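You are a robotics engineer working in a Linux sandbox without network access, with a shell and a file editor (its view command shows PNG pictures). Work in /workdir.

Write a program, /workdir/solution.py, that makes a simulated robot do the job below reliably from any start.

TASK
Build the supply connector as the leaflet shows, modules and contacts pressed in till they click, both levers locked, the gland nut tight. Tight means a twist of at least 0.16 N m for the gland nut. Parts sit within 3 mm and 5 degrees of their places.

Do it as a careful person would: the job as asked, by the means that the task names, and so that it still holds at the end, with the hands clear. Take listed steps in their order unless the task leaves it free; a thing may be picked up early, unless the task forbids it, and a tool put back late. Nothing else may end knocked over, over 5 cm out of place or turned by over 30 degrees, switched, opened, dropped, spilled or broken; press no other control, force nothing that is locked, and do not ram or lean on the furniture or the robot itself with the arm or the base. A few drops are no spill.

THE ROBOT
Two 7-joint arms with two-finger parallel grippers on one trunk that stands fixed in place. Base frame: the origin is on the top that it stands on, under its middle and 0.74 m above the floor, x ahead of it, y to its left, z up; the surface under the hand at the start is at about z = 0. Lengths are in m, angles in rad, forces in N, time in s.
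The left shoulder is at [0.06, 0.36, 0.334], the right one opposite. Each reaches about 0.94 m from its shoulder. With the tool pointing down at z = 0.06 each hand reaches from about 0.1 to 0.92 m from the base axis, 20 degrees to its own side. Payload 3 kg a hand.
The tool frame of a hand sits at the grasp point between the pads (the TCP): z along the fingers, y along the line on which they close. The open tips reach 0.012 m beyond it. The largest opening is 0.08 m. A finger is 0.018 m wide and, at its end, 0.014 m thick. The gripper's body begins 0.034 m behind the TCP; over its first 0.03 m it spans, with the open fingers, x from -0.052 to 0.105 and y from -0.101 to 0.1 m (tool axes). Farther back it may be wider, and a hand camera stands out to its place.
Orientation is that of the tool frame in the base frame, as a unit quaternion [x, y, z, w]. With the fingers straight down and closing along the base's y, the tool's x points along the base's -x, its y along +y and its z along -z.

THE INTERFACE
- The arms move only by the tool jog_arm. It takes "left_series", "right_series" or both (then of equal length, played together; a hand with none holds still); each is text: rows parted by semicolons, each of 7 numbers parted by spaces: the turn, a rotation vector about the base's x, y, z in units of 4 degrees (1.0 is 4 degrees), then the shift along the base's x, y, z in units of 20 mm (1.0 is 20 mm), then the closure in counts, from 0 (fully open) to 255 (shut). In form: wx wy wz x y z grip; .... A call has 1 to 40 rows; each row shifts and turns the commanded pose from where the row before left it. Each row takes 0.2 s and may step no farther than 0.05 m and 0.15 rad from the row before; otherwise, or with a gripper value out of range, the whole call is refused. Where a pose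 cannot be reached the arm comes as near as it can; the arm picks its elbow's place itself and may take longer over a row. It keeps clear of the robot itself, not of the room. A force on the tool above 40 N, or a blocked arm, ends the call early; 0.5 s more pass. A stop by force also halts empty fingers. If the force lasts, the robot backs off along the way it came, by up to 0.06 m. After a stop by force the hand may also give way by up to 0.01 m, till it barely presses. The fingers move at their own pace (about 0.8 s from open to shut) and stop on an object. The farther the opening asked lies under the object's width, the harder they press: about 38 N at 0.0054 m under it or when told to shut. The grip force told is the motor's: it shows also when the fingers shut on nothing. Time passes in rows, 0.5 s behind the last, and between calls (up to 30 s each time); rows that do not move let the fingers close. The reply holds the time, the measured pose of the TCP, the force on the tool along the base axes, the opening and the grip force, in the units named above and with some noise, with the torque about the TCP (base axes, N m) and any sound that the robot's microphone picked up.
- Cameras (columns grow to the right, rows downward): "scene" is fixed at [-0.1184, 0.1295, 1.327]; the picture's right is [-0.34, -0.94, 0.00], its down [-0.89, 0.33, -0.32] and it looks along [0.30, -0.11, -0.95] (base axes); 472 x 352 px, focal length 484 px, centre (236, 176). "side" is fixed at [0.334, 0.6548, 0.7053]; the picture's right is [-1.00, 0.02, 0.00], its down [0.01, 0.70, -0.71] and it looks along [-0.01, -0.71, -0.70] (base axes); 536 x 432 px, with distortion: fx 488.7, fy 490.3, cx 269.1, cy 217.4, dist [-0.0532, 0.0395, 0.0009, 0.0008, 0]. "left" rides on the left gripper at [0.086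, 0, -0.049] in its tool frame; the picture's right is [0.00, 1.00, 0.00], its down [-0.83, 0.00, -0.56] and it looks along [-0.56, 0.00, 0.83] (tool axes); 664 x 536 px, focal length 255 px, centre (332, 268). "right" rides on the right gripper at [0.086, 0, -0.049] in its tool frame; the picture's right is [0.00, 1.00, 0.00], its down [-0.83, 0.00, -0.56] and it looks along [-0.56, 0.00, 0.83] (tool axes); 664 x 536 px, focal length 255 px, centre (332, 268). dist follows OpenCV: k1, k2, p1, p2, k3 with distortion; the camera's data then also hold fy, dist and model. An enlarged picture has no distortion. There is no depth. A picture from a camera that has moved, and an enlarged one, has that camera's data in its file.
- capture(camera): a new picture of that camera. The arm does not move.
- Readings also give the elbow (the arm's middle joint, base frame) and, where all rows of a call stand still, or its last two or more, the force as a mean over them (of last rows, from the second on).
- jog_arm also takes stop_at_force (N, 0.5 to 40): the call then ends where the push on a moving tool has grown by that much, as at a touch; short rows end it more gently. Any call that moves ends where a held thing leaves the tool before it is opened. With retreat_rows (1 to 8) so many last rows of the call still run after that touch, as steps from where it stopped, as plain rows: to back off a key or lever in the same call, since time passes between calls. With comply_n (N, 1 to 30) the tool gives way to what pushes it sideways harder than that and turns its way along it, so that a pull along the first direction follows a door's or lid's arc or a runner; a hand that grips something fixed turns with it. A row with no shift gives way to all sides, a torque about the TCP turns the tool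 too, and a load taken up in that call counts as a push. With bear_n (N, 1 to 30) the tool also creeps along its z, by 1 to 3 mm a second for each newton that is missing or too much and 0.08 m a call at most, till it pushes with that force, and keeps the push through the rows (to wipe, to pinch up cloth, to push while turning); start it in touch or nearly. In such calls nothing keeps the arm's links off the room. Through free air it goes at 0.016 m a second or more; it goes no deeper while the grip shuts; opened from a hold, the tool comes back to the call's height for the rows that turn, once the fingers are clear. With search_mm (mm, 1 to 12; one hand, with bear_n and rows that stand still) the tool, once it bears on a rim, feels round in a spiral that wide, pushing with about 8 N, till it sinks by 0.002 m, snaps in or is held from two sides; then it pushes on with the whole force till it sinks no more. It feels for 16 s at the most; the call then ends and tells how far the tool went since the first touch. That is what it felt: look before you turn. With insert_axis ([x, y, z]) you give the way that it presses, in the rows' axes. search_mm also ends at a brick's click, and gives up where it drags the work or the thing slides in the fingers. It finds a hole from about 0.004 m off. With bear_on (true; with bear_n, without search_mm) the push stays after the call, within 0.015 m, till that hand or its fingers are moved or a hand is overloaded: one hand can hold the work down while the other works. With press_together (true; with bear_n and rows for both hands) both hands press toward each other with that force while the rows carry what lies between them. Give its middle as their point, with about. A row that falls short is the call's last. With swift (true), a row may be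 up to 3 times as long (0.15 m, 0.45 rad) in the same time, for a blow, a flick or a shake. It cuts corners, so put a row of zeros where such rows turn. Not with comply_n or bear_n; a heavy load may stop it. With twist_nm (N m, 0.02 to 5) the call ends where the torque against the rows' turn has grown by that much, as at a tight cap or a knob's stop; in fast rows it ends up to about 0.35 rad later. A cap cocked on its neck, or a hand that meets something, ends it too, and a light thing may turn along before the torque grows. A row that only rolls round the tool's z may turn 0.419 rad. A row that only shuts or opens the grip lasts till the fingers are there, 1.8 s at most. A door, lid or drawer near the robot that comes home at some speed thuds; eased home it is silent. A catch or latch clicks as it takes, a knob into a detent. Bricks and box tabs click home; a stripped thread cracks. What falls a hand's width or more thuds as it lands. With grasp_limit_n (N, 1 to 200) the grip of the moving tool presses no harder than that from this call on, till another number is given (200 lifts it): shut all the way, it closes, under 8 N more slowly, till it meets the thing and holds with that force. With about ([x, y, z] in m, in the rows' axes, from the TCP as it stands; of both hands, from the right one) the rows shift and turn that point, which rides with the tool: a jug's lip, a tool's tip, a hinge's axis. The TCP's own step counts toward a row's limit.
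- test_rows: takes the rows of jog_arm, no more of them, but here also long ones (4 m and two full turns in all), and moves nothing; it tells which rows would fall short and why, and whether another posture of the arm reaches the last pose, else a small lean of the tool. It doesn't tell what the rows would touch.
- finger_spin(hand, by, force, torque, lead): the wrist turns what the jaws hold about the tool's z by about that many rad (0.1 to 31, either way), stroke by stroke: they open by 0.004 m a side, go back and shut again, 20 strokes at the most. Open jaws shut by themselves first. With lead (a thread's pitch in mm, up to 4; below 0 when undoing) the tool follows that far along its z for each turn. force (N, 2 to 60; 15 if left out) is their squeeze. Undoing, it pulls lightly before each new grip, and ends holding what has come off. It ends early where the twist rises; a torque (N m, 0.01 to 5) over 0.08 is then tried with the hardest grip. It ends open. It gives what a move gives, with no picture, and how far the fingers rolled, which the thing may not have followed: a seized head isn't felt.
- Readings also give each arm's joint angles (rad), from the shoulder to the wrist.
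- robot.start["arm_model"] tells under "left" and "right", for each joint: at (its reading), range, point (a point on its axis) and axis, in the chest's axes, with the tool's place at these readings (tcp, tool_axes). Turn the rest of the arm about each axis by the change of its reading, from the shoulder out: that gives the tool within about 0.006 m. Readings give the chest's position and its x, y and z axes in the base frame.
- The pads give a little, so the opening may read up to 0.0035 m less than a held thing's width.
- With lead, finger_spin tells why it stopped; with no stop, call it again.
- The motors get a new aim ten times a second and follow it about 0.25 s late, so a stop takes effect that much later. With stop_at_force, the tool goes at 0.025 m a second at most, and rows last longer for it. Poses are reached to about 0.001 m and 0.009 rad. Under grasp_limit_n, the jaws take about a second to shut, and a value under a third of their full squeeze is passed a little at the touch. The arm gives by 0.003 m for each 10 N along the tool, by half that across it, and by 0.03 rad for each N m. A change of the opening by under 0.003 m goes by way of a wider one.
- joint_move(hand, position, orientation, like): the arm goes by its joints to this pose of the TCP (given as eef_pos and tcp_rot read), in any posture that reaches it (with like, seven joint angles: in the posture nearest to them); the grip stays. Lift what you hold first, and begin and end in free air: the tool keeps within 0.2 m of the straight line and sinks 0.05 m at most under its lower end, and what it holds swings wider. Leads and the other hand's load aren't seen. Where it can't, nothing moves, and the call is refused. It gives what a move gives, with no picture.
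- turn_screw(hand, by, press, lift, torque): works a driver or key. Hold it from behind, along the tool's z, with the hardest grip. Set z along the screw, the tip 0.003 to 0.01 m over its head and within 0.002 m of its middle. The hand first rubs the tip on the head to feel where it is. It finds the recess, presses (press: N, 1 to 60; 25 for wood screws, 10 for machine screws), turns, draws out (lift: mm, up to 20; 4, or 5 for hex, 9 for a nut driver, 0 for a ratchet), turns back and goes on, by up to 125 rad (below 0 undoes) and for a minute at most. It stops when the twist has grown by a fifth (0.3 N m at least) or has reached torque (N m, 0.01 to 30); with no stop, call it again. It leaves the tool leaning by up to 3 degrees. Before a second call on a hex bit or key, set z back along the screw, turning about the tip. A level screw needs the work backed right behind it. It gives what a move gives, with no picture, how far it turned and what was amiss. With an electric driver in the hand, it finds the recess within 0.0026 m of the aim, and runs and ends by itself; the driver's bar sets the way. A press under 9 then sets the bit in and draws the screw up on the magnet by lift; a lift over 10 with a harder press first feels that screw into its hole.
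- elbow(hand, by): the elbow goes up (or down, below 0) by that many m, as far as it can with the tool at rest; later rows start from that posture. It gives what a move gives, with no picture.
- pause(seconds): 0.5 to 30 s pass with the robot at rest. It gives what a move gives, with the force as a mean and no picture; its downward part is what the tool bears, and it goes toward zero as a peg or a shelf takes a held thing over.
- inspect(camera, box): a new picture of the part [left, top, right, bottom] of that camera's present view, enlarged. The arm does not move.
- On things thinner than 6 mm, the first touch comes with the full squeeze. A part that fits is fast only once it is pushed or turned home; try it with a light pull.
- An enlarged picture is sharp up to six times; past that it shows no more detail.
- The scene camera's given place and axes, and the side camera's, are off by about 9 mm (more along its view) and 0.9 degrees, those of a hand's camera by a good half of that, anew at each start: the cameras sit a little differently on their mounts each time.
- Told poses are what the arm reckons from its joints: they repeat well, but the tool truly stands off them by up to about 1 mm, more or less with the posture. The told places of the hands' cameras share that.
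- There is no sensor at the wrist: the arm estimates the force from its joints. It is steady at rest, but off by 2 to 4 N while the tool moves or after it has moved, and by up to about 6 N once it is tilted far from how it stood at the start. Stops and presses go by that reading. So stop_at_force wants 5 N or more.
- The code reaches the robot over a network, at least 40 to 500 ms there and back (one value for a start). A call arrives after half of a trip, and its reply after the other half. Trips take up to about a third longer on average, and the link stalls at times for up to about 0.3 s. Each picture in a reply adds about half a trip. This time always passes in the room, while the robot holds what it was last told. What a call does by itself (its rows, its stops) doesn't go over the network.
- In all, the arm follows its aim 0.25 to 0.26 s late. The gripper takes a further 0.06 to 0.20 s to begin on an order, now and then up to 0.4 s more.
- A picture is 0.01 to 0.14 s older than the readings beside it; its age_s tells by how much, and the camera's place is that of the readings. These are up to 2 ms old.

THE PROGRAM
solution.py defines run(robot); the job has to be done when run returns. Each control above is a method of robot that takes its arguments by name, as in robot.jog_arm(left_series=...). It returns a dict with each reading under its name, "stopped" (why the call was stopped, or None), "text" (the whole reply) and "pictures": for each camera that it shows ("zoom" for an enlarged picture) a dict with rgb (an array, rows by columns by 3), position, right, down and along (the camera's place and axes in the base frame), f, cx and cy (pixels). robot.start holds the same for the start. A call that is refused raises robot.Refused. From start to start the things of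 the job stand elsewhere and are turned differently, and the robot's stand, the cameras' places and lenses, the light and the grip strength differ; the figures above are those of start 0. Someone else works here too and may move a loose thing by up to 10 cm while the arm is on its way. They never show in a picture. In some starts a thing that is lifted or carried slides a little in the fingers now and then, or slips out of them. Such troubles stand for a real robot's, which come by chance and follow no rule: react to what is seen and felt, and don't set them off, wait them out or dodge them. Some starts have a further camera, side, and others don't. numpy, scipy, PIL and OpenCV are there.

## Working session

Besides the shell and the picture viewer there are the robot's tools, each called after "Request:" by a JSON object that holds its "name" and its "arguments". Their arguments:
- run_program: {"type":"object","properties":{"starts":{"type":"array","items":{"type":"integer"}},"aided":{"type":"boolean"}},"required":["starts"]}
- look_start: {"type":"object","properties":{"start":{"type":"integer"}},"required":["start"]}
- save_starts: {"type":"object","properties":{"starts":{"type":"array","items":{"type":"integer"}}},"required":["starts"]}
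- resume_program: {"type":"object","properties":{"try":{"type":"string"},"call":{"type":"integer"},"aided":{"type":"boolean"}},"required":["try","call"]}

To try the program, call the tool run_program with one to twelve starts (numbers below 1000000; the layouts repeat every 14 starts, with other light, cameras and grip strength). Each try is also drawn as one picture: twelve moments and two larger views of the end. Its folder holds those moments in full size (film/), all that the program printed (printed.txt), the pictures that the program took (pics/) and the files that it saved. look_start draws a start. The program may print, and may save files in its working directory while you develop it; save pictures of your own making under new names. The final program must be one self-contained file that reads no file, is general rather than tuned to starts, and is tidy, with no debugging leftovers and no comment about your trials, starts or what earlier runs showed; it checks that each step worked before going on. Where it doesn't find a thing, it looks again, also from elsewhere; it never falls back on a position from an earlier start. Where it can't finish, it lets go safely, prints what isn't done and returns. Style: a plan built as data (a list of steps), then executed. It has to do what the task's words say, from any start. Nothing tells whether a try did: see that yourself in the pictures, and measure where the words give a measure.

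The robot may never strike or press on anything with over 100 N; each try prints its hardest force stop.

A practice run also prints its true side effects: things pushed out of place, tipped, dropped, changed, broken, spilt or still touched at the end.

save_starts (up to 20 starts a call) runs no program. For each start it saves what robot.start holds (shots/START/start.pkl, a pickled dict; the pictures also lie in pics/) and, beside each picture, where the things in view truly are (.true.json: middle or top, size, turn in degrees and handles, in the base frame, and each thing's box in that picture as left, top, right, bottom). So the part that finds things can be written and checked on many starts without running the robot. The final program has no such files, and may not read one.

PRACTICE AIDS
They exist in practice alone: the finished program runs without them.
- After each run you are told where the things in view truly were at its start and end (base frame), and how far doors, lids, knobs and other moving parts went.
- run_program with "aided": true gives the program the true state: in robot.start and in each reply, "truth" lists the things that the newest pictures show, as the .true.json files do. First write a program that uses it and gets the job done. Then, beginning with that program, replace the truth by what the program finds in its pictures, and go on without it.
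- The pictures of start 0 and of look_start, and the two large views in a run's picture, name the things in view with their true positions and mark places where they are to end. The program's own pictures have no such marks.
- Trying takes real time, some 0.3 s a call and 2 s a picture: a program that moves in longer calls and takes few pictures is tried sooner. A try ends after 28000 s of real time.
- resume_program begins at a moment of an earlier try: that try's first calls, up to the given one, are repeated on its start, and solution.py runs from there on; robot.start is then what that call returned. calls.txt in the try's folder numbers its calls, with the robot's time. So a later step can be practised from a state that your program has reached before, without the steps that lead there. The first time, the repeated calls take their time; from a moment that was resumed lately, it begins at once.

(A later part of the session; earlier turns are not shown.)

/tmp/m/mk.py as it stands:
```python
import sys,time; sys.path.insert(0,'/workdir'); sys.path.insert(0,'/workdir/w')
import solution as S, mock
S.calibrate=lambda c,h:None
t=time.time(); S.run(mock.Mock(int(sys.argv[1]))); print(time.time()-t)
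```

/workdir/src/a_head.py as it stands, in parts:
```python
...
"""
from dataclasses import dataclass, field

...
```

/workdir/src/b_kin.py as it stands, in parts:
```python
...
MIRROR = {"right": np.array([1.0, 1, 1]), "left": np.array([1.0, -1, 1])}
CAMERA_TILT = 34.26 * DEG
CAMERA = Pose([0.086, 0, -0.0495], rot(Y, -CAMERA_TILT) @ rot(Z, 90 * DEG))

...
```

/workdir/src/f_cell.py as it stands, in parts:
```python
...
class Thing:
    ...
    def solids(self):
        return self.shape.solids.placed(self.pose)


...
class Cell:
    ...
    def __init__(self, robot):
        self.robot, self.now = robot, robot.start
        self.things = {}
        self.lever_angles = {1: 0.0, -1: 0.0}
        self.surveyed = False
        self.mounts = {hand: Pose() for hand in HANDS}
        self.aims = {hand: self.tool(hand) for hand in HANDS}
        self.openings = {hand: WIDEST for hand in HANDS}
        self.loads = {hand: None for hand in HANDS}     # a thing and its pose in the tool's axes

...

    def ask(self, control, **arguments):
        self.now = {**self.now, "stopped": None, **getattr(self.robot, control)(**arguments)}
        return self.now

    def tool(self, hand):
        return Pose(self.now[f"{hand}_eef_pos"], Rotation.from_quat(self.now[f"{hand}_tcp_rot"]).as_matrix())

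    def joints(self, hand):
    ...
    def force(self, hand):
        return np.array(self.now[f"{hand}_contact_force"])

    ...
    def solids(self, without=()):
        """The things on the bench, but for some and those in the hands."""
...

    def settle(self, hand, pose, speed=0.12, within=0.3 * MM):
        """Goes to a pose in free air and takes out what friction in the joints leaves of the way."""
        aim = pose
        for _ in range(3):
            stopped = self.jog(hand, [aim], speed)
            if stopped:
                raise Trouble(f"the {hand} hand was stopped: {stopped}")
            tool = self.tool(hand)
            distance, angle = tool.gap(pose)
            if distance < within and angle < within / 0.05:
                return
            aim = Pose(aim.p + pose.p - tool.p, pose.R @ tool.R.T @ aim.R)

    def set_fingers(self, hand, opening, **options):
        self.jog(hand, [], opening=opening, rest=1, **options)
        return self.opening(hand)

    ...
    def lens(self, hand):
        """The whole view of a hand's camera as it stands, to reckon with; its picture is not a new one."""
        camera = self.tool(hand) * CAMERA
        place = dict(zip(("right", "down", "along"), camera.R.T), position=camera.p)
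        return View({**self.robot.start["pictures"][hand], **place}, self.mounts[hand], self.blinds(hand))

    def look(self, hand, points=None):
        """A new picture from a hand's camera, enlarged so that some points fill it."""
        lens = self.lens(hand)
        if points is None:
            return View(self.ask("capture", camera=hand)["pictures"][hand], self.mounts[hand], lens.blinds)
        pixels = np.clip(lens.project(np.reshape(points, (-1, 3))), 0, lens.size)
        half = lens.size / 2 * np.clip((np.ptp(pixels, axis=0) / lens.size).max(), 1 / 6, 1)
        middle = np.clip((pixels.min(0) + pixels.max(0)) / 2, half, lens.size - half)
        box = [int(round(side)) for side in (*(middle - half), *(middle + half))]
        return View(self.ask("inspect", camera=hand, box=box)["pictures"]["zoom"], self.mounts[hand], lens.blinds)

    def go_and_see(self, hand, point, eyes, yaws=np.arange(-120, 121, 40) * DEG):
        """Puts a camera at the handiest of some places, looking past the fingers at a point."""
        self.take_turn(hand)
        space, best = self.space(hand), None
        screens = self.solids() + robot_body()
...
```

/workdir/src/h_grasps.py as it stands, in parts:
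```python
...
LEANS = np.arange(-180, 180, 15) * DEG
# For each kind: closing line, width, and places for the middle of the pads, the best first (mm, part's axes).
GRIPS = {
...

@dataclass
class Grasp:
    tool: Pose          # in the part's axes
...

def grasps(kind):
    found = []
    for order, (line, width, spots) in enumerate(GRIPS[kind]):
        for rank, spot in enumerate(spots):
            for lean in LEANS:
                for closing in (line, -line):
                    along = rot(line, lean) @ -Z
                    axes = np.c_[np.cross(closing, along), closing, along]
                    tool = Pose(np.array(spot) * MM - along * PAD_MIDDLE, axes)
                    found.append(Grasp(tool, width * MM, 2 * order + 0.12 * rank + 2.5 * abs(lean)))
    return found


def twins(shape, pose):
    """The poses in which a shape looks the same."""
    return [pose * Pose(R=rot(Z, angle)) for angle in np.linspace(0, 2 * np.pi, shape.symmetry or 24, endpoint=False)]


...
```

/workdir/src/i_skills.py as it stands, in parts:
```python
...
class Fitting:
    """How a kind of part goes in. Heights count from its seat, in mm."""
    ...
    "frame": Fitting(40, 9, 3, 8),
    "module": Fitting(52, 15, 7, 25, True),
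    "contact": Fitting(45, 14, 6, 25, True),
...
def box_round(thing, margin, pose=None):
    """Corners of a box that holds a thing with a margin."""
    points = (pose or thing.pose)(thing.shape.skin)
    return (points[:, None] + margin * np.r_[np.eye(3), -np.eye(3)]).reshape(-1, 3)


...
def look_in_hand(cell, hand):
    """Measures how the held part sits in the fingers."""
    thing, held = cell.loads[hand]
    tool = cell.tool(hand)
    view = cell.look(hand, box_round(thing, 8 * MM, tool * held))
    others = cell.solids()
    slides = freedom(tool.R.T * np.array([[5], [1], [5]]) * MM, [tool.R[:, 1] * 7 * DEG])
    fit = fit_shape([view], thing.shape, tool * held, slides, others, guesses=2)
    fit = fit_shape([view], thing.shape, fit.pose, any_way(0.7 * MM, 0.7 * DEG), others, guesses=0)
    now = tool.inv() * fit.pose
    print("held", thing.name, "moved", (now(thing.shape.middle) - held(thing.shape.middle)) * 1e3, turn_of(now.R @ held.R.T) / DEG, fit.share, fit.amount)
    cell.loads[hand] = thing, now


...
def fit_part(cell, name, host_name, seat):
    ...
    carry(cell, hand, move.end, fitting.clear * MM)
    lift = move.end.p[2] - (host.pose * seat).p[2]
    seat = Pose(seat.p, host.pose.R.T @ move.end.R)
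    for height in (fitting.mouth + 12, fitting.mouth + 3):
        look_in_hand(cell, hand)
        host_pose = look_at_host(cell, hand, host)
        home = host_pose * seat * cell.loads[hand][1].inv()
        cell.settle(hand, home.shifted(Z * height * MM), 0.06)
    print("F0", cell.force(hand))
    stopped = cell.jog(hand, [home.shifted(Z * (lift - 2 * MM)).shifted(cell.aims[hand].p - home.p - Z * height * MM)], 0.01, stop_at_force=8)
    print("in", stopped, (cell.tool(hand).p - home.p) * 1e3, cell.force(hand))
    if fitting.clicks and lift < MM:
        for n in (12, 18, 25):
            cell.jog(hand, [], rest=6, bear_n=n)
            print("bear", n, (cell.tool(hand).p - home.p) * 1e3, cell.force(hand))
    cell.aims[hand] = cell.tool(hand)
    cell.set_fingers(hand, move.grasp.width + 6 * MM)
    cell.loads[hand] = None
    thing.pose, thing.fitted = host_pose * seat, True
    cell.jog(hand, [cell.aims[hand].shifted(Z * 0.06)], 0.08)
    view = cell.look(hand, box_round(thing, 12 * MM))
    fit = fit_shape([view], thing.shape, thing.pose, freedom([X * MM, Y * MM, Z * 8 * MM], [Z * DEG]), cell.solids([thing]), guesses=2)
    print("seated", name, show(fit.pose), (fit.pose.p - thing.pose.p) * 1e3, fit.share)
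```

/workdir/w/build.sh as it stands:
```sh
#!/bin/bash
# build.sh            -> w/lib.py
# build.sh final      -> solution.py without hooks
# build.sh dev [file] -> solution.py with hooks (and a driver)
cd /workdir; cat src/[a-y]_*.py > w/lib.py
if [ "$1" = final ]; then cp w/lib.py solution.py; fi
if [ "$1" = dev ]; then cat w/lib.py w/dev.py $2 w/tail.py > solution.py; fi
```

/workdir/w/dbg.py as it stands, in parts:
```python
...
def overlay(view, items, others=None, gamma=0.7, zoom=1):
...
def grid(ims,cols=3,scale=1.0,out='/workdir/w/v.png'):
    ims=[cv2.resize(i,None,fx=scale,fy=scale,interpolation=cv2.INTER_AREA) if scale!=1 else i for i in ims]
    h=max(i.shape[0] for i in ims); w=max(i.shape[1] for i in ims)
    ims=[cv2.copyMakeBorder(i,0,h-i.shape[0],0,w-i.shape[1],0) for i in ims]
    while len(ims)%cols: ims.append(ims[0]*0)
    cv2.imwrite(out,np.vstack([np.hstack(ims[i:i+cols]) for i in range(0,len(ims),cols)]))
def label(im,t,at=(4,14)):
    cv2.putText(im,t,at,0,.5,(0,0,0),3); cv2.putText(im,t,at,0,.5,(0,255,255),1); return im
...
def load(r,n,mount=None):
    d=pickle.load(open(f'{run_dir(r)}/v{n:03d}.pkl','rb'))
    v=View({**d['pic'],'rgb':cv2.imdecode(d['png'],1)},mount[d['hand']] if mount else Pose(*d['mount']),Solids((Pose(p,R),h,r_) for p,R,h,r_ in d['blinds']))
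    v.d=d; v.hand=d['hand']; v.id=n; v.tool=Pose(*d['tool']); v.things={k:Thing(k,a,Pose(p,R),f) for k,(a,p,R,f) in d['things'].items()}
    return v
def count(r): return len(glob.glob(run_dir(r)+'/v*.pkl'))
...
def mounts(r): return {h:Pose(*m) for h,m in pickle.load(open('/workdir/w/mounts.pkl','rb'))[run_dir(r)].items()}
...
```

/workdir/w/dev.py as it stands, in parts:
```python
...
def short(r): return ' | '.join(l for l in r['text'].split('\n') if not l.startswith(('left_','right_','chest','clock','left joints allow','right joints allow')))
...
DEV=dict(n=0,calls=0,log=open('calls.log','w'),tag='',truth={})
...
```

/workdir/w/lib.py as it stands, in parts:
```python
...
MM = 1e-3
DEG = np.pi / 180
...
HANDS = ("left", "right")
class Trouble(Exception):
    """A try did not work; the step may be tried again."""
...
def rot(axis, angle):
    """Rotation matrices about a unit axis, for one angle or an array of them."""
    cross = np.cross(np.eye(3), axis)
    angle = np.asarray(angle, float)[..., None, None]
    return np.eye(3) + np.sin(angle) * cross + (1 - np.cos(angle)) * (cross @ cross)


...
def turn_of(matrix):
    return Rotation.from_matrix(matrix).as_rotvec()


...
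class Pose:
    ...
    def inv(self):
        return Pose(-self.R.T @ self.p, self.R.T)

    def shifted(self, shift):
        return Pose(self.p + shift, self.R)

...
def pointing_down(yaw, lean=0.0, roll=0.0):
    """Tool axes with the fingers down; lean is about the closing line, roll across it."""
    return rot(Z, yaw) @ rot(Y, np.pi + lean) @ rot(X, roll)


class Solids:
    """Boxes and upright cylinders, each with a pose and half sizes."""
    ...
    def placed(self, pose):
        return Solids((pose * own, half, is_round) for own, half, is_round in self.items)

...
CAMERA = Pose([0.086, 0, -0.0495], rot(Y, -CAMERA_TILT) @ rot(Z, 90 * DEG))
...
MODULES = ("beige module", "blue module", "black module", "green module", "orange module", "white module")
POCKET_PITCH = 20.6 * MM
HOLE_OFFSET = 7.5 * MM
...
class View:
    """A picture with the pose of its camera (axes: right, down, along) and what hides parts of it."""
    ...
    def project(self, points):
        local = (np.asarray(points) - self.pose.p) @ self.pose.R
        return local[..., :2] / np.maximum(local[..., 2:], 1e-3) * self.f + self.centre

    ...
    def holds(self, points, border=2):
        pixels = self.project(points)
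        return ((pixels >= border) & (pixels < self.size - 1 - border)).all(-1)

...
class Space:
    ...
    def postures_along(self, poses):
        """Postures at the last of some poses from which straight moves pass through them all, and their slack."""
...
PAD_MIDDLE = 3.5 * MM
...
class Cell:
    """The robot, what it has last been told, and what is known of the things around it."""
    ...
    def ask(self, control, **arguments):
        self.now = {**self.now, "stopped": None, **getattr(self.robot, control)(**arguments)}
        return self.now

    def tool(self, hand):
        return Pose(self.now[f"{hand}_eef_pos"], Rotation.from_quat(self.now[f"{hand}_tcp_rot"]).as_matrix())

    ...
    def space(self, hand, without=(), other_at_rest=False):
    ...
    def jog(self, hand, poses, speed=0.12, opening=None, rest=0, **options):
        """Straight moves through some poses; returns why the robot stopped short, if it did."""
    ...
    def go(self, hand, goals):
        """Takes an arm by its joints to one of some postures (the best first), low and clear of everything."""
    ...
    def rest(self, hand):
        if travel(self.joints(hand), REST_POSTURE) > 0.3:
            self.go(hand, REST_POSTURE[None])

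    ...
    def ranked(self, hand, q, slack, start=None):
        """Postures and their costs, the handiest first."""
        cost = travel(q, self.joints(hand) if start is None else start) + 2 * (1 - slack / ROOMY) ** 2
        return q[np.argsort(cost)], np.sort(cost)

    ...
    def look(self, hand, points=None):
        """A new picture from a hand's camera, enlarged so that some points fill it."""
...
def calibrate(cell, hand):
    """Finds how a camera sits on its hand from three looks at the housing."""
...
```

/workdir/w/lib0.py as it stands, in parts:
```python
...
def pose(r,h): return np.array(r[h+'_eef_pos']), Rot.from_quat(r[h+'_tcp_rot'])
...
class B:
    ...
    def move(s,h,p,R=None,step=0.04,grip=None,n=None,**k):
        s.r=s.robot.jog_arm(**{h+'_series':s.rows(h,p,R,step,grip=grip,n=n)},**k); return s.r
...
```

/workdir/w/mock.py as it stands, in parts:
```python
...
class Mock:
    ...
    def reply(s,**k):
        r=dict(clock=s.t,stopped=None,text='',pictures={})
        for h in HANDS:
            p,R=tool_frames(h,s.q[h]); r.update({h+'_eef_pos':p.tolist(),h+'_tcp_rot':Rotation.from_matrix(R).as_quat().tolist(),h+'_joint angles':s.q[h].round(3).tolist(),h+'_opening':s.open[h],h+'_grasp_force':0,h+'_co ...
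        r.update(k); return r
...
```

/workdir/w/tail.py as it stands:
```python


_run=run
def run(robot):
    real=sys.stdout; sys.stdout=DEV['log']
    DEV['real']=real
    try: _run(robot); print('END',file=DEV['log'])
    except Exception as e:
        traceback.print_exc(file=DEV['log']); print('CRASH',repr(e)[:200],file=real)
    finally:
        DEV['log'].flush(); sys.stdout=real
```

```bash
cd /workdir/w; cat > t12.py <<'EOF'
from dbg import *
import sys
r=sys.argv[1]
vs=[load(r,n) for n in range(1,count(r)+1)]
for v in vs:
    c=v.tool.inv()*v.told
    print(v.id,v.hand,v.d['caller'][-1],np.round(c.p*1e3,2),np.round(turn_of(c.R@CAMERA.R.T)/DEG,2),v.d['pic'].get('age_s'))
print(v.d['pic'])
EOF
python t12.py 018
```

```text
1 left calibrate [ 85.76   0.84 -49.26] [0.08 0.17 0.16] 0.049
2 left calibrate [ 86.19  -0.08 -49.05] [-0.08 -0.02 -0.03] 0.034
3 left calibrate [ 85.96  -0.52 -49.45] [-0.    0.11 -0.1 ] 0.035
4 right calibrate [ 85.72  -0.09 -49.65] [0.01 0.09 0.  ] 0.046
5 right calibrate [ 85.97   0.23 -49.75] [0.   0.12 0.24] 0.021
6 right calibrate [ 85.83   0.1  -49.47] [-0.04  0.04 -0.08] 0.039
7 right look_at_loose [ 85.13   0.01 -49.94] [-0.12  0.22  0.05] 0.017
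8 right look_in_hand [ 85.87   0.07 -49.92] [0.06 0.08 0.14] 0.043
9 right look_in_hand [ 85.6    0.38 -49.3 ] [0.11 0.02 0.07] 0.028
10 right look_at_host [ 85.6    0.28 -49.4 ] [0.12 0.02 0.08] 0.047
11 right look_in_hand [ 86.06   0.06 -49.65] [-0.03  0.03  0.07] 0.022
12 right look_at_host [ 86.06   0.06 -49.65] [-0.03  0.03  0.08] 0.035
13 right fit_part [ 85.43   0.61 -49.62] [0.06 0.13 0.09] 0.048
14 right look_at_loose [ 86.22   0.01 -49.53] [-0.1  -0.01  0.  ] 0.044
15 right look_in_hand [ 86.08   0.61 -49.03] [-0.06 -0.03  0.08] 0.026
16 right look_in_hand [ 86.11   0.55 -49.45] [0.03 0.04 0.12] 0.048
17 right look_at_host [ 86.11   0.55 -49.45] [0.02 0.04 0.13] 0.041
18 right look_in_hand [ 85.69   0.17 -49.35] [0.03 0.06 0.06] 0.045
19 right look_at_host [ 85.69   0.17 -49.45] [0.03 0.06 0.06] 0.038
20 right fit_part [ 85.71   0.42 -50.28] [ 0.1   0.07 -0.03] 0.027
21 left look_at_loose [ 85.86   0.34 -49.39] [-0.05  0.09  0.15] 0.041
22 left look_in_hand [ 85.72   0.41 -48.85] [-0.08  0.06  0.02] 0.039
23 left look_in_hand [ 85.69  -0.38 -49.36] [ 0.05 -0.03  0.28] 0.034
24 left look_at_host [ 85.69  -0.38 -49.36] [ 0.04 -0.04  0.31] 0.027
25 left look_in_hand [ 86.56  -0.92 -49.28] [-0.09  0.   -0.02] 0.043
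26 left look_at_host [ 86.46  -0.92 -49.38] [-0.1  -0.   -0.03] 0.036
27 left fit_part [ 85.92  -0.42 -49.17] [-0.12  0.13  0.01] 0.021
28 right look_at_loose [ 86.05  -0.03 -49.56] [-0.03  0.01  0.02] 0.039
29 right look_in_hand [ 86.25  -0.01 -49.26] [-0.02  0.01  0.02] 0.022
30 right look_in_hand [ 85.36   0.16 -49.64] [0.05 0.15 0.01] 0.022
31 right look_at_host [ 85.36   0.16 -49.64] [0.06 0.14 0.02] 0.035
32 right look_in_hand [ 85.7    0.16 -49.5 ] [0.03 0.08 0.  ] 0.02
33 right look_at_host [ 85.7    0.16 -49.5 ] [0.04 0.08 0.  ] 0.033
34 right fit_part [ 85.32   0.36 -49.28] [0.07 0.14 0.09] 0.028
{'position': array([ 0.2549, -0.0556,  0.1743]), 'right': array([-1.    ,  0.0044, -0.0011]), 'down': array([0.0029, 0.8246, 0.5657]), 'along': array([ 0.0034,  0.5656, -0.8246]), 'f': 1339.7, 'cx': 384.5, 'cy': 168.2, 'age_s': 0.028}
```

```bash
cd /workdir; cat > w/e4.py <<'EOF'

def run(robot):
    cell=Cell(robot); h='right'
    cell.rest('left')
    P=Pose([.255,0,.2],pointing_down(90*DEG))
    q,_=cell.ranked(h,*cell.space(h).postures_along([P])); cell.go(h,q)
    def watch(tag,T,n=6):
        out=[(cell.tool(h).p-T.p)*1e3]; t0=cell.now['clock']
        for i in range(n): cell.ask('pause',seconds=0.5); out.append((cell.tool(h).p-T.p)*1e3)
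        print('W',tag,'%.1fs'%(cell.now['clock']-t0),' '.join(str(np.round(o,1)) for o in out),np.round(turn_of(cell.tool(h).R@T.R.T)/DEG,2))
    watch('joint',P,10)
    v=cell.look(h); c=cell.tool(h).inv()*v.told; print('W cam',c.p*1e3,turn_of(c.R@CAMERA.R.T)/DEG)
    for d,sp in [([0,0,-25],.06),([1,0,0],.06),([0,1,0],.06),([-1,-1,-9],.06),([0,0,-10],.01),([0,0,44],.08),([2,-2,-25],.025),([0,0,-10],.01),([0,0,-10],.005)]:
        P=P.shifted(np.array(d)*MM); cell.jog(h,[P],sp); watch(str(d)+str(sp),P)
        v=cell.look(h); c=cell.tool(h).inv()*v.told; print('W cam',c.p*1e3,turn_of(c.R@CAMERA.R.T)/DEG)
EOF
w/build.sh dev w/e4.py
```

```text
(no output)
```

Request:
{"name": "run_program", "arguments": {"starts": [0], "aided": true}}

```text
start 0: the program ran to its end; ended at 127 s after 87 calls; force stops 0; side effects: none; picture: runs/019_start0/film.png
truly, at the start (base frame, m): module frame middle [0.367, 0.086, 0.009], turned -79.0 degrees; red gasket middle [0.216, -0.255, 0.013], turned -95.0 degrees; connector hood middle [0.449, -0.334, 0.04], turned -97.0 degrees; blue gland plug middle [0.35, -0.139, 0.012], turned -155.0 degrees; beige signal module middle [0.371, 0.259, 0.018], turned 15.0 degrees; blue air module middle [0.131, -0.084, 0.018], turned -38.0 degrees; black power module middle [0.263, 0.19, 0.018], turned 6.0 degrees; green data module middle [0.234, 0.285, 0.022], turned 26.0 degrees; orange motor module middle [0.039, 0.22, 0.018], turned -63.0 degrees; white coax module middle [0.446, 0.172, 0.018], turned -126.0 degrees; power contact middle [0.323, -0.054, 0.017], turned 4.0 degrees; power contact middle [0.062, -0.139, 0.017], turned 33.0 degrees; gland nut middle [0.349, -0.339, 0.013], turned -115.0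 degrees; connector leaflet middle [0.624, 0.056, 0.133], turned -77.0 degrees; contact rack middle [0.37, -0.065, 0.009], turned -90.0 degrees
truly, at the end (base frame, m): module frame middle [0.367, 0.086, 0.009], turned -79.0 degrees; red gasket middle [0.216, -0.255, 0.013], turned -95.0 degrees; connector hood middle [0.449, -0.334, 0.04], turned -97.0 degrees; blue gland plug middle [0.35, -0.139, 0.012], turned -155.0 degrees; beige signal module middle [0.371, 0.259, 0.018], turned 15.0 degrees; blue air module middle [0.131, -0.084, 0.018], turned -38.0 degrees; black power module middle [0.263, 0.19, 0.018], turned 6.0 degrees; green data module middle [0.234, 0.285, 0.022], turned 26.0 degrees; orange motor module middle [0.039, 0.22, 0.018], turned -63.0 degrees; white coax module middle [0.446, 0.172, 0.018], turned -126.0 degrees; power contact middle [0.323, -0.054, 0.017], turned 4.0 degrees; power contact middle [0.062, -0.139, 0.017], turned 33.0 degrees; gland nut middle [0.349, -0.339, 0.013], turned -115.0 degrees; right locking lever middle [0.255, -0.083, 0.027], turned to 48.0 degrees (shut 0.0, open 48.0); left locking lever middle [0.255, 0.123, 0.027], turned to 48.0 degrees (shut 0.0, open 48.0); contact rack middle [0.37, -0.065, 0.009], turned -90.0 degrees
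truly, parts that move: right locking lever turns from 0 (shut) to 48 (open) degrees: 48 at the start, 48 to 48 on the way, 48 at the end; left locking lever turns from 0 (shut) to 48 (open) degrees: 48 at the start, 48 to 48 on the way, 48 at the end
```

```bash
cd /workdir; grep '^W\|Err\|Trace' runs/019_start0/calls.log
```

```text
W joint 14.8s [-0.5  0.1  0.1] [-0.2  0.   0.2] [-0.2  0.   0.2] [-0.2  0.   0.1] [-0.2  0.   0.2] [-0.2  0.   0.2] [-0.2  0.   0.1] [-0.2  0.   0.2] [-0.2  0.   0.1] [-0.2  0.   0.2] [-0.2  0.   0.2] [-0.08 -0.08  0.08]
W cam [ 85.8701   0.0512 -49.5787] [-0.012   0.0615 -0.0106]
W [0, 0, -25]0.06 8.9s [-0.1  0.2  0.2] [-0.6 -0.  -0. ] [-0.4  0.2  0.1] [-0.4  0.2  0.1] [-0.3  0.2  0.1] [-0.4  0.2  0.1] [-0.4  0.2  0.1] [-0.08 -0.08  0.08]
W cam [ 85.87     0.0513 -49.4787] [-0.0024  0.0456  0.0075]
W [1, 0, 0]0.06 8.9s [-0.4 -0.2 -0.1] [-0.4 -0.2 -0.1] [-0.4 -0.2 -0.1] [-0.4 -0.2 -0.1] [-0.4 -0.2 -0.1] [-0.4 -0.2 -0.1] [-0.4 -0.2 -0.1] [-0.08 -0.08  0.08]
W cam [ 85.9701   0.1512 -49.6787] [-0.0053  0.0535  0.0075]
W [0, 1, 0]0.06 8.9s [ 0.  -0.3  0.2] [ 0.  -0.4  0.2] [ 0.  -0.4  0.1] [ 0.  -0.4  0.2] [ 0.  -0.4  0.1] [ 0.  -0.4  0.2] [ 0.  -0.4  0.1] [-0.08 -0.08  0.08]
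W cam [ 85.7698   0.0513 -49.3789] [-0.0076  0.0488  0.0059]
W [-1, -1, -9]0.06 8.9s [-0.1 -0.1 -0.1] [0.  0.  0.2] [0.  0.  0.2] [0.  0.  0.2] [0.  0.  0.2] [ 0.  -0.1  0.2] [ 0.  -0.1  0.2] [-0.08 -0.08  0.16]
W cam [ 85.569    0.3722 -49.2794] [-0.0099  0.0599  0.0938]
W [0, 0, -10]0.01 8.9s [-0.1  0.2  0.3] [-0.2  0.2  0.3] [-0.2  0.2  0.3] [-0.2  0.2  0.3] [-0.2  0.2  0.3] [-0.2  0.2  0.3] [-0.2  0.2  0.3] [-0.08 -0.08  0.16]
W cam [ 86.0695   0.1736 -49.2784] [0.0019 0.0535 0.0834]
W [0, 0, 44]0.08 8.9s [-0.4  0.1  0.3] [-0.3  0.1  0. ] [-0.3  0.1  0. ] [-0.3  0.1  0. ] [-0.3  0.1  0. ] [-0.3  0.1  0. ] [-0.3  0.1  0. ] [-0.08 -0.08  0.16]
W cam [ 85.9695   0.273  -49.4787] [-0.0098  0.0408  0.0721]
W [2, -2, -25]0.025 8.9s [-0.4  0.5 -0.2] [-0.3  0.6 -0. ] [-0.3  0.5 -0. ] [-0.3  0.5 -0. ] [-0.3  0.5 -0. ] [-0.3  0.5 -0. ] [-0.3  0.5 -0. ] [-0.08 -0.08  0.16]
W cam [ 85.6693   0.3722 -49.4793] [-0.0114  0.0488  0.0773]
W [0, 0, -10]0.01 8.9s [-0.2  0.3 -0.7] [-0.2  0.4 -0.4] [-0.2  0.4 -0.5] [-0.2  0.4 -0.4] [-0.2  0.4 -0.5] [-0.2  0.4 -0.4] [-0.2  0.4 -0.4] [-0.08 -0.08  0.16]
W cam [ 86.0697   0.1735 -49.3784] [-0.0018  0.0615  0.0983]
W [0, 0, -10]0.005 8.9s [0.  0.6 0. ] [0.  0.7 0.1] [0.  0.7 0.1] [0.  0.7 0.1] [0.  0.7 0.1] [0.  0.7 0.1] [0.  0.7 0.1] [-0.08 -0.08  0.16]
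W cam [ 85.9695   0.273  -49.4787] [-0.0033  0.0408  0.0818]
```

```bash
cd /workdir && python - <<'EOF'
p='src/b_kin.py'; s=open(p).read()
s=s.replace("CAMERA_TILT = 34.26 * DEG\nCAMERA = Pose([0.086, 0, -0.0495], rot(Y, -CAMERA_TILT) @ rot(Z, 90 * DEG))","CAMERA = Pose([0.08585, 0, -0.04947], rot(Y, -34.21 * DEG) @ rot(Z, 90 * DEG))")
open(p,'w').write(s)
p='src/f_cell.py'; s=open(p).read()
s=s.replace('''        self.robot, self.now = robot, robot.start
''','''        self.robot, self.now, self.tools = robot, {}, {}
        self.note(robot.start)
''')
s=s.replace('''    def ask(self, control, **arguments):
        self.now = {**self.now, "stopped": None, **getattr(self.robot, control)(**arguments)}
        return self.now

    def tool(self, hand):
        return Pose(self.now[f"{hand}_eef_pos"], Rotation.from_quat(self.now[f"{hand}_tcp_rot"]).as_matrix())
''','''    def note(self, reply):
        self.now = {**self.now, "stopped": None, **reply}
        for hand in HANDS:
            if f"{hand}_eef_pos" in reply:
                self.tools[hand] = Pose(reply[f"{hand}_eef_pos"], Rotation.from_quat(reply[f"{hand}_tcp_rot"]).as_matrix())
        return self.now

    def ask(self, control, **arguments):
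        return self.note(getattr(self.robot, control)(**arguments))

    def tool(self, hand):
        return self.tools[hand]
''')
s=s.replace('''        if points is None:
            return View(self.ask("capture", camera=hand)["pictures"][hand], self.mounts[hand], lens.blinds)
        pixels = np.clip(lens.project(np.reshape(points, (-1, 3))), 0, lens.size)
        half = lens.size / 2 * np.clip((np.ptp(pixels, axis=0) / lens.size).max(), 1 / 6, 1)
        middle = np.clip((pixels.min(0) + pixels.max(0)) / 2, half, lens.size - half)
        box = [int(round(side)) for side in (*(middle - half), *(middle + half))]
        return View(self.ask("inspect", camera=hand, box=box)["pictures"]["zoom"], self.mounts[hand], lens.blinds)
''','''        if points is None:
            picture = self.ask("capture", camera=hand)["pictures"][hand]
        else:
            pixels = np.clip(lens.project(np.reshape(points, (-1, 3))), 0, lens.size)
            half = lens.size / 2 * np.clip((np.ptp(pixels, axis=0) / lens.size).max(), 1 / 6, 1)
            middle = np.clip((pixels.min(0) + pixels.max(0)) / 2, half, lens.size - half)
            box = [int(round(side)) for side in (*(middle - half), *(middle + half))]
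            picture = self.ask("inspect", camera=hand, box=box)["pictures"]["zoom"]
        view = View(picture, self.mounts[hand], lens.blinds)
        self.tools[hand] = view.told * CAMERA.inv()
        return view
''')
a=s.index('    def settle('); b=s.index('    def set_fingers(')
s=s[:a]+'''    def settle(self, hand, pose, speed=0.08, within=0.5 * MM):
        """Goes to a pose in free air and takes out what friction in the joints leaves of the way."""
        aim = pose
        for _ in range(3):
            stopped = self.jog(hand, [aim], speed, rest=3)
            if stopped:
                raise Trouble(f"the {hand} hand was stopped: {stopped}")
            miss = pose.p - self.tool(hand).p
            if np.linalg.norm(miss[:2]) < within:
                return
            aim = aim.shifted(0.5 * miss)

'''+s[b:]
open(p,'w').write(s)
p='src/i_skills.py'; s=open(p).read()
s=s.replace('''    tool = cell.tool(hand)
    view = cell.look(hand, box_round(thing, 8 * MM, tool * held))
    others = cell.solids()
''','''    view = cell.look(hand, box_round(thing, 8 * MM, cell.tool(hand) * held))
    tool, others = cell.tool(hand), cell.solids()
''')
a=s.index('    print("F0"'); b=s.index('    cell.aims[hand] = cell.tool(hand)\n    cell.set_fingers(hand, move.grasp.width')
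s=s[:a]+'''    stopped = cell.jog(hand, [home.shifted(Z * (lift - 2 * MM))], 0.01, stop_at_force=10)
    print("in", bool(stopped), (cell.tool(hand).p - home.p) * 1e3, cell.force(hand))
    if lift < MM and thing.kind != "nut":
        cell.jog(hand, [], rest=10, bear_n=fitting.force)
        print("bear", (cell.tool(hand).p - home.p) * 1e3, cell.force(hand), short(cell.now))
        look_in_hand(cell, hand)
'''+s[b:]
s=s.replace('"module": Fitting(52, 15, 7, 25, True)','"module": Fitting(52, 15, 7, 22, True)')
open(p,'w').write(s)
EOF
cat >> w/dev.py <<'EOF'
def dump(cell,tag):
    d={k:v for k,v in cell.__dict__.items() if k not in('robot','now')}
    def enc(x):
        if isinstance(x,Pose): return ('Pose',x.p,x.R)
        if isinstance(x,Thing): return ('Thing',{k:enc(v) for k,v in x.__dict__.items()})
        if isinstance(x,dict): return {k:enc(v) for k,v in x.items()}
        if isinstance(x,tuple): return ('tuple',[enc(v) for v in x])
        return x
    pickle.dump((enc(d),DEV['calls'],DEV['n'],{k:v for k,v in cell.now.items() if k!='pictures'},cell.robot.start['pictures']),open(f's{tag}.pkl','wb')); print('STATE',tag,'call',DEV['calls'])
def restore(robot,path):
    d,DEV['calls'],DEV['n'],now,pics=pickle.load(open(path,'rb'))
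    def dec(x):
        if isinstance(x,dict): return {k:dec(v) for k,v in x.items()}
        if isinstance(x,tuple):
            if x[0]=='Pose': return Pose(x[1],x[2])
            if x[0]=='Thing': return Thing(**dec(x[1]))
            return tuple(dec(v) for v in x[1])
        return x
    robot.start.update({**now,**robot.start,'pictures':pics})
    cell=Cell(robot); cell.__dict__.update(dec(d))
    for h,l in cell.loads.items():
        if l: cell.loads[h]=cell.things[l[0].name],l[1]
    return cell
def from_truth(cell,robot):
    LAY=pickle.load(open('/workdir/w/layouts.pkl','rb'))
    for k,L in LAY.items():
        c=[t['centre'] for t in robot.start['truth'] if t['name']=='connector leaflet'][0]
        a,p,R=L['leaflet']
        if np.linalg.norm((p+R@[.0965,0,0]-c)[:2])<.003: break
    print('layout',k)
    for n,(a,p,R) in L.items(): cell.things[n]=Thing(n,a,Pose(p,R))
    cell.surveyed=True
EOF
cat > w/e3.py <<'EOF'

def run(robot):
    cell=Cell(robot)
    for h in HANDS:
        t=cell.tool(h); cell.jog(h,[Pose([*t.p[:2],max(t.p[2],0.36)],t.R)],0.2)
    from_truth(cell,robot)
    for h in HANDS: calibrate(cell,h)
    steps=[('frame','housing',Pose([0,0,.040]))]+[(m,'frame',Pose([0,(2.5-i)*POCKET_PITCH,.003])) for i,m in enumerate(MODULES)]
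    steps+=[('contact','black module',Pose([HOLE_OFFSET,0,.022])),('contact2','black module',Pose([-HOLE_OFFSET,0,.022])),('gasket','housing',Pose([0,0,.036])),('hood','housing',Pose([0,0,.042]))]
    for i,s in enumerate(steps):
        dump(cell,i); fit_part(cell,*s)
    dump(cell,'end')
EOF
w/build.sh dev w/e3.py; cd /tmp/m; python mk.py 0; grep '^move\|Err\|END' calls.log | head -60
```

```text
52.15345072746277
move frame right [ 0.  0. 25.] yaw -90.00 tilt 180.00 0.12 0.0546 [255.  20.  40.] yaw 0.00 tilt 0.00
move beige module right [ 0.   0.  30.5] yaw -90.00 tilt 180.00 0.0 0.046 [255.   71.5  43. ] yaw 0.00 tilt 0.00
move blue module left [ 0.   0.  30.5] yaw -90.00 tilt 180.00 0.0 0.046 [255.   50.9  43. ] yaw 180.00 tilt 0.00
move black module right [ 0.   0.  30.5] yaw 90.00 tilt 180.00 0.0 0.046 [255.   30.3  43. ] yaw 180.00 tilt 0.00
move green module right [ 0.   0.  30.5] yaw 90.00 tilt 180.00 0.0 0.046 [255.    9.7  43. ] yaw 180.00 tilt 0.00
move orange module left [ 0.   -0.91 30.38] yaw -90.00 tilt 165.00 0.6544984694978735 0.046 [255.  -10.9  43. ] yaw 180.00 tilt 0.00
move white module left [ 0.   0.  30.5] yaw -90.00 tilt 180.00 0.0 0.046 [255.  -31.5  43. ] yaw 180.00 tilt 0.00
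move contact right [ 0.   0.  33.5] yaw 90.00 tilt 180.00 0.0 0.027 [247.5  30.3  65. ] yaw 180.00 tilt 0.00
move contact2 left [ 0.   5.5 33.5] yaw 90.00 tilt 180.00 0.12 0.027 [262.5  30.3  65. ] yaw -75.00 tilt 0.00
move gasket left [ 0. 30. 14.] yaw -90.00 tilt 180.00 0.84 0.0732 [255.  20.  36.] yaw 180.00 tilt 0.00
move hood right [ 0.   0.  55.5] yaw 90.00 tilt 180.00 0.0 0.07139999999999999 [255.  20.  42.] yaw 180.00 tilt 0.00
END
```

```bash
cd /workdir && python - <<'EOF'
p='src/h_grasps.py'; s=open(p).read()
a=s.index('# For each kind'); b=s.index('@dataclass\nclass Grasp')
s=s[:a]+'''# For each kind: closing line, width, and places for the middle of the pads (mm, part's axes), each with a cost.
GRIPS = {
    "frame": [(X, 38.6, [(0, y, z, abs(y) / 30 + cost) for y in range(-56, 57, 14) for z, cost in ((20, 0), (22, 1))])],
    "module": [(X, 30, [(0, y, z, abs(y) / 5 + abs(z - 27) / 6) for z in (20, 27, 32) for y in (-5.5, 0, 5.5)]),
               (Y, 18, [(x, 0, z, 2 + abs(x) / 6) for z in (20, 30) for x in (-6, 0, 6)])],
    "contact": [(X, 11, [(0, y, z, abs(y) / 2.5 + abs(z - 28) / 6) for z in (24, 28, 33) for y in (-6, -4, 0, 4, 6)])],
    "gasket": [(X, 57.2, [(0, y, z, abs(y) / 40 + z - 9.5) for y in range(-60, 61, 10) for z in (9.5, 10.5)])],
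    "hood": [(X, 55.4, [(0, y, 52, abs(y) / 10) for y in range(-36, 37, 12)])],
    "plug": [(X, 18.8, [(0, y, z, abs(y) / 2.5 + abs(z - 23) / 6) for z in (17, 24) for y in (-5, 0, 5)])],
    "nut": [(X, 34, [(0, y, z, abs(y) / 2 + abs(z - 11.5) / 3) for z in (8, 11.5) for y in (-5, 0, 5)])],
}


'''+s[b:]
a=s.index('def grasps('); b=s.index('def twins(')
s=s[:a]+'''def grasps(kind):
    found = []
    for line, width, spots in GRIPS[kind]:
        for (*spot, cost), lean, closing in product(spots, LEANS, (line, -line)):
            along = rot(line, lean) @ -Z
            tool = Pose(np.array(spot) * MM - along * PAD_MIDDLE, np.c_[np.cross(closing, along), closing, along])
            found.append(Grasp(tool, width * MM, cost + 3 * abs(lean)))
    return found


'''+s[b:]
open(p,'w').write(s)
EOF
sed -i 's/^from dataclasses import dataclass, field/from dataclasses import dataclass, field\nfrom itertools import product/' src/a_head.py
w/build.sh dev w/e3.py
```

```text
(no output)
```

Request:
{"name": "run_program", "arguments": {"starts": [0], "aided": true}}

```text
start 0: the program ran to its end; ended at 279 s after 154 calls; force stops 0; side effects: none; picture: runs/020_start0/film.png
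truly, at the start (base frame, m): module frame middle [0.367, 0.086, 0.009], turned -79.0 degrees; red gasket middle [0.216, -0.255, 0.013], turned -95.0 degrees; connector hood middle [0.449, -0.334, 0.04], turned -97.0 degrees; blue gland plug middle [0.35, -0.139, 0.012], turned -155.0 degrees; beige signal module middle [0.371, 0.259, 0.018], turned 15.0 degrees; blue air module middle [0.131, -0.084, 0.018], turned -38.0 degrees; black power module middle [0.263, 0.19, 0.018], turned 6.0 degrees; green data module middle [0.234, 0.285, 0.022], turned 26.0 degrees; orange motor module middle [0.039, 0.22, 0.018], turned -63.0 degrees; white coax module middle [0.446, 0.172, 0.018], turned -126.0 degrees; power contact middle [0.323, -0.054, 0.017], turned 4.0 degrees; power contact middle [0.062, -0.139, 0.017], turned 33.0 degrees; gland nut middle [0.349, -0.339, 0.013], turned -115.0 degrees; connector leaflet middle [0.624, 0.056, 0.133], turned -77.0 degrees; contact rack middle [0.37, -0.065, 0.009], turned -90.0 degrees
truly, at the end (base frame, m): module frame middle [0.256, 0.025, 0.049], turned -90.0 degrees; red gasket middle [0.216, -0.255, 0.013], turned -95.0 degrees; connector hood middle [0.449, -0.334, 0.04], turned -97.0 degrees; blue gland plug middle [0.35, -0.139, 0.012], turned -155.0 degrees; beige signal module middle [0.256, 0.072, 0.061], turned 90.0 degrees; blue air module middle [0.256, 0.052, 0.061], turned 90.0 degrees; black power module middle [0.256, 0.031, 0.061], turned 90.0 degrees; green data module middle [0.256, 0.011, 0.061], turned 90.0 degrees; orange motor module middle [0.039, 0.22, 0.018], turned -63.0 degrees; white coax module middle [0.446, 0.172, 0.018], turned -126.0 degrees; power contact middle [0.323, -0.054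, 0.017], turned 4.0 degrees; power contact middle [0.062, -0.139, 0.017], turned 33.0 degrees; gland nut middle [0.349, -0.339, 0.013], turned -115.0 degrees; left locking lever middle [0.255, 0.123, 0.027], turned to 48.0 degrees (shut 0.0, open 48.0); module tray middle [0.255, 0.351, 0.006], turned -87.0 degrees; right locking lever middle [0.255, -0.083, 0.027], turned to 48.0 degrees (shut 0.0, open 48.0)
truly, parts that move: left locking lever turns from 0 (shut) to 48 (open) degrees: 48 at the start, 48 to 48 on the way, 48 at the end; right locking lever turns from 0 (shut) to 48 (open) degrees: 48 at the start, 48 to 48 on the way, 48 at the end
CRASH Trouble('the left hand was stopped: out of reach')
```

```bash
cd /workdir; grep -v '^[0-9 ]' runs/020_start0/calls.log | cut -c1-200
```

```text
layout 0
calib left [-0.4414 -2.2664  4.5699] [-0.2719  0.3422 -0.0591] [255.36  20.09  -0.3 ] yaw -0.35 tilt 0.00 0.5573246735676278
calib right [ 4.3028 -1.5658 -1.7467] [ 0.4331 -0.0098  0.1031] [255.11  20.15   0.63] yaw 0.00 tilt 0.00 0.20684212065335578
STATE 0 call 19
move frame right [ 0.   0.  23.5] yaw -90.00 tilt 180.00 0.0 0.0546 [255.11  20.15  40.63] yaw 0.00 tilt 0.00
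loose frame [367.87  82.29   0.  ] yaw 10.65 tilt 0.00 moved [0.1061 0.2171 0.    ] 0.585016143427938 296.26135051803885
gripped 37.8 (np.float64(0.000299227353221997), np.float64(0.0030519004146620132))
held frame moved [ 0.0366 -0.182  -0.7116] [-0.062  -0.0746 -0.4025] 0.6299121817277752 328.1851373932993
held frame moved [ 0.0362 -0.0136 -0.0548] [ 0.1047 -0.0079  0.0261] 0.6195041768003952 327.5927459990611
host housing [254.66  20.15   0.75] yaw 0.25 tilt 0.00 moved [-0.4423  0.0043  0.1218] 0.622684224835694 235.22830373306834
held frame moved [0.0018 0.0019 0.0003] [-0.0434 -0.0046  0.0018] 0.6030561036871805 329.30362429411605
host housing [254.92  20.49   0.84] yaw 0.13 tilt 0.00 moved [-0.1876  0.3464  0.2142] 0.6600267474861666 225.0355401297108
in True [ 0.1098 -0.1603  0.0147] [-0.2 -0.5  1.6]
bear [ 0.2098 -0.0603  0.0147] [-1.3 -2.4  7.8] 
held frame moved [ 0.147  -0.0051 -0.0906] [-0.0165  0.1597  0.0406] 0.6609845883124842 309.43810798242515
seated frame [254.81  20.05  40.78] yaw 0.02 tilt 0.00 [-0.1062 -0.4405 -0.0676] 0.7539685400736126
STATE 1 call 41
move beige module right [ 0.   0.  30.5] yaw 90.00 tilt 180.00 0.0 0.046 [254.8   71.99  43.84] yaw -179.87 tilt 0.00
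loose beige module [371.43 258.79   0.  ] yaw 105.74 tilt 0.00 moved [ 0.4279 -0.2146  0.    ] 0.5823573431126765 80.2921517896134
gripped 29.2 (np.float64(0.00041500476922609863), np.float64(0.002827511574245881))
held beige module moved [-0.2625 -0.1756 -0.7112] [-0.0961 -0.7005  0.0828] 0.666075977507192 85.82474161482664
held beige module moved [ 0.0686 -0.0427  0.0084] [ 0.0104 -0.0064  0.1778] 0.7788545418363305 85.82124213293434
host frame [254.77  20.    41.17] yaw -0.02 tilt 0.00 moved [-0.1536 -0.4963  0.3206] 0.8037404538481798 282.18097926845263
held beige module moved [ 0.1453  0.0139 -0.0775] [ 0.0043 -0.0247  0.0837] 0.7409266601520373 85.83167303763977
host frame [254.84  19.99  40.86] yaw -0.02 tilt 0.00 moved [-0.0774 -0.5053  0.0179] 0.7821994968814231 250.19625897834507
in True [0.1942 0.0207 3.2158] [-0.1  0.   0.1]
bear [ 0.6942  1.0207 -0.5842] [-1.6 -5.2 22. ] heard: snap
held beige module moved [ 0.0858 -0.0182 -0.0639] [0.0519 0.1413 0.0002] 0.7564590587562418 63.531919116672555
seated beige module [255.25  70.91  45.25] yaw 179.98 tilt 0.00 [ 0.3878 -0.5727  1.3879] 0.3845191366412785
STATE 2 call 62
move blue module left [ 0.   0.  30.5] yaw -90.00 tilt 180.00 0.0 0.046 [254.85  51.39  43.84] yaw -179.87 tilt 0.00
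loose blue module [130.14 -84.2    0.  ] yaw 51.37 tilt 0.00 moved [-0.8601 -0.2005  0.    ] 0.5822069552204377 80.26798022384034
gripped 29.2 (np.float64(0.0008818056868478197), np.float64(0.0017049731192766591))
held blue module moved [-0.8703 -0.3434 -0.0512] [-0.0185 -0.8295  0.3369] 0.6531726289670806 86.06958623774233
held blue module moved [-0.7095  0.0062  0.3204] [-0.03    2.4563 -0.1254] 0.7038360927012783 86.47051842462426
host frame [255.11  20.18  40.05] yaw -0.45 tilt 0.00 moved [ 0.1944 -0.3104 -0.7932] 0.7986302924274197 160.09880581479314
held blue module moved [-1.4404 -0.0528  0.6579] [-0.0314 -2.7764 -0.1372] 0.6699630860078638 67.58878079317752
host frame [254.58  20.1   40.39] yaw -0.74 tilt 0.00 moved [-0.3349 -0.3933 -0.4571] 0.6608413856340843 110.42510739933775
in True [ 0.3907 -1.4687 11.0128] [-1.5 -2.9  2.6]
bear [-0.0093 -2.3687 -1.7872] [-4.4 -2.2 20.6] heard: snap
held blue module moved [ 0.4995 -0.1437 -0.2359] [ 0.0064 -0.1009  0.1386] 0.8623430741249131 38.85166214559666
seated blue module [255.78  50.33  41.57] yaw 179.17 tilt 0.00 [ 0.8004 -0.6685 -1.8188] 0.8306578345029795
STATE 3 call 93
move black module right [ 0.   0.  30.5] yaw -90.00 tilt 180.00 0.0 0.046 [254.9   30.79  43.84] yaw 0.13 tilt 0.00
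loose black module [264.   190.15   0.  ] yaw -84.30 tilt 0.00 moved [1.0021 0.1468 0.    ] 0.5991168753328986 119.76599280252404
gripped 29.9 (np.float64(0.0005588999351339431), np.float64(0.0052740466856228034))
held black module moved [ 0.5233 -0.1088 -1.0404] [-0.1034  0.0603 -0.4116] 0.7431591783235928 121.81484207664293
held black module moved [0.032  0.0076 0.0168] [-0.0645  0.0992 -0.0499] 0.6618201676185385 121.76525973893658
host frame [255.95  21.04  40.59] yaw -0.01 tilt 0.00 moved [ 1.0333  0.5511 -0.257 ] 0.7872412908387334 255.9208166403287
held black module moved [ 0.0521  0.0154 -0.0305] [ 0.0172 -0.0148 -0.0096] 0.6361969554884082 121.77111448428096
host frame [256.01  20.91  40.86] yaw 0.04 tilt 0.00 moved [1.0935 0.4169 0.012 ] 0.7052876517726908 232.54081845631373
in True [-0.1138 -0.0744  3.4947] [ 1.2 -1.7 -0.5]
bear [ 0.0862  0.4256 -0.2053] [-1.5 -7.8 21.6] heard: snap
held black module moved [ 0.2894  0.022  -0.2183] [ 0.0233 -0.1948 -0.0608] 0.6006236988606851 99.57915940756767
seated black module [255.71  31.29  43.73] yaw -0.13 tilt 0.00 [-0.2972  0.085  -0.1225] 0.5418851478822035
STATE 4 call 122
move green module right [ 0.   0.  30.5] yaw 90.00 tilt 180.00 0.0 0.046 [254.94  10.19  43.84] yaw -179.87 tilt 0.00
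loose green module [234.86 285.85   4.  ] yaw 116.23 tilt 0.00 moved [0.8567 0.8505 0.    ] 0.7501041217697345 80.18536260224258
gripped 29.2 (np.float64(0.00012010443811447154), np.float64(0.005828740300483082))
held green module moved [-0.1953 -0.0842 -0.349 ] [ 0.1461 -0.6664  0.206 ] 0.798902447292976 85.76697805756845
held green module moved [ 0.2717  0.0335 -0.0957] [-0.079   0.1294 -0.2014] 0.8263624107966532 85.75611968709345
host frame [255.66  21.07  40.39] yaw 0.02 tilt 0.00 moved [ 0.7387  0.5801 -0.4586] 0.6772592223917437 220.69846251626126
held green module moved [ 0.0293 -0.0101 -0.0538] [-0.0085 -0.0313  0.0984] 0.7826308243049336 85.76441343972074
host frame [255.75  21.26  40.6 ] yaw 0.03 tilt 0.00 moved [ 0.8309  0.7632 -0.2476] 0.7585349450130431 191.52552230172597
in True [-0.0723 -0.0924  3.3028] [-0.1  0.1  0.3]
bear [ 0.0277  0.2076 -0.2972] [-2.8 -7.1 23.1] heard: snap
held green module moved [ 0.062   0.0239 -0.1148] [-0.0333 -0.2416 -0.0279] 0.7802414431905953 63.52551171279771
seated green module [255.78  11.44  42.85] yaw -180.00 tilt 0.00 [ 0.0195  0.4837 -0.7514] 0.6431376435274578
STATE 5 call 144
move orange module left [ 0.   -0.91 30.38] yaw -90.00 tilt 165.00 0.7853981633974483 0.046 [254.99 -10.41  43.84] yaw -179.87 tilt 0.00
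loose orange module [ 37.47 222.98   0.  ] yaw 26.24 tilt 0.00 moved [-1.5314  2.9768  0.    ] 0.7172630554542649 82.83649312699615
Traceback (most recent call last):
<run_path>.Trouble: the left hand was stopped: out of reach
```

```bash
cd /workdir; tail -22 runs/020_start0/calls.log | cut -c1-420; cd w; cat > t13.py <<'EOF'
from dbg import *
import sys
r=sys.argv[1]; ims=[]
for n in map(int,sys.argv[2].split(',')):
    v=load(r,n); nx=load(r,min(n+1,count(r))); tool=v.told*CAMERA.inv(); items=[]
    ld=nx.d['load'] or v.d['load']
    if v.d['load']: items.append((v.things[ld[0]].shape,tool*Pose(*ld[1:])))
    if v.d['caller'][-1]!='look_in_hand': items+=[(t.shape,t.pose) for k,t in nx.things.items() if not(ld and k==ld[0] and v.d['load']) and v.holds(t.middle)]
    others=sum((t.solids() for k,t in nx.things.items() if not(v.d['load'] and k==ld[0])),Solids())
    if v.d['load']: others+=items[0][0].solids.placed(items[0][1])
    ims.append(label(overlay(v,items,others),'%d %s'%(n,v.d['caller'][-1])))
grid(ims,3 if len(ims)<10 else 4,1 if len(ims)<10 else .72)
EOF
grep -B1 'held blue' ../runs/020_start0/calls.log | grep view; python t13.py 020 24,25,27,29,47,46
```

```text
151 t=275.1 joint_move left {} p [165.9 141.   63.8] F [1.2, -0.2, -0.4] open 46.4 g 0.0 q [-0.824, -0.419, 1.89, 2.787, -2.231, -0.265, -0.18] 
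152 t=276.7 joint_move left {} p [ 38.9 219.3  85. ] F [1.0, -1.2, 0.9] open 46.4 g 0.1 q [-0.796, -0.258, 2.135, 2.889, -2.491, -0.457, -0.41] 
153 t=276.7 inspect left {'box': [257, 204, 399, 319]} p [ 38.9 219.3  85. ] F [1.0, -1.2, 0.9] open 46.4 g 0.1  
     view 47
loose orange module [ 37.47 222.98   0.  ] yaw 26.24 tilt 0.00 moved [-1.5314  2.9768  0.    ] 0.7172630554542649 82.83649312699615
154 t=278.8 jog_arm left {'left_series': 5} p [ 38.  221.8  71.9] F [0.6, -0.3, 0.8] open 46.4 g 0.0  left hand out of reach, approached as far as the arm can: row 2 (row 2: the arm would meet the robot's body; short by 0.003 m and 0.0 rad)
Traceback (most recent call last):
  File "solution.py", line 1325, in run
    try: _run(robot); print('END',file=DEV['log'])
         ~~~~^^^^^^^
  File "solution.py", line 1317, in run
    dump(cell,i); fit_part(cell,*s)
                  ~~~~~~~~^^^^^^^^^
  File "solution.py", line 1220, in fit_part
    take(cell, thing, move)
    ~~~~^^^^^^^^^^^^^^^^^^^
  File "solution.py", line 1176, in take
    cell.settle(hand, grip.shifted(Z * HOVER * 0.7), within=0.6 * MM)
    ~~~~~~~~~~~^^^^^^^^^^^^^^^^^^^^^^^^^^^^^^^^^^^^^^^^^^^^^^^^^^^^^^
  File "solution.py", line 893, in settle
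    raise Trouble(f"the {hand} hand was stopped: {stopped}")
<run_path>.Trouble: the left hand was stopped: out of reach
     view 24
     view 25
     view 27
     view 29
```

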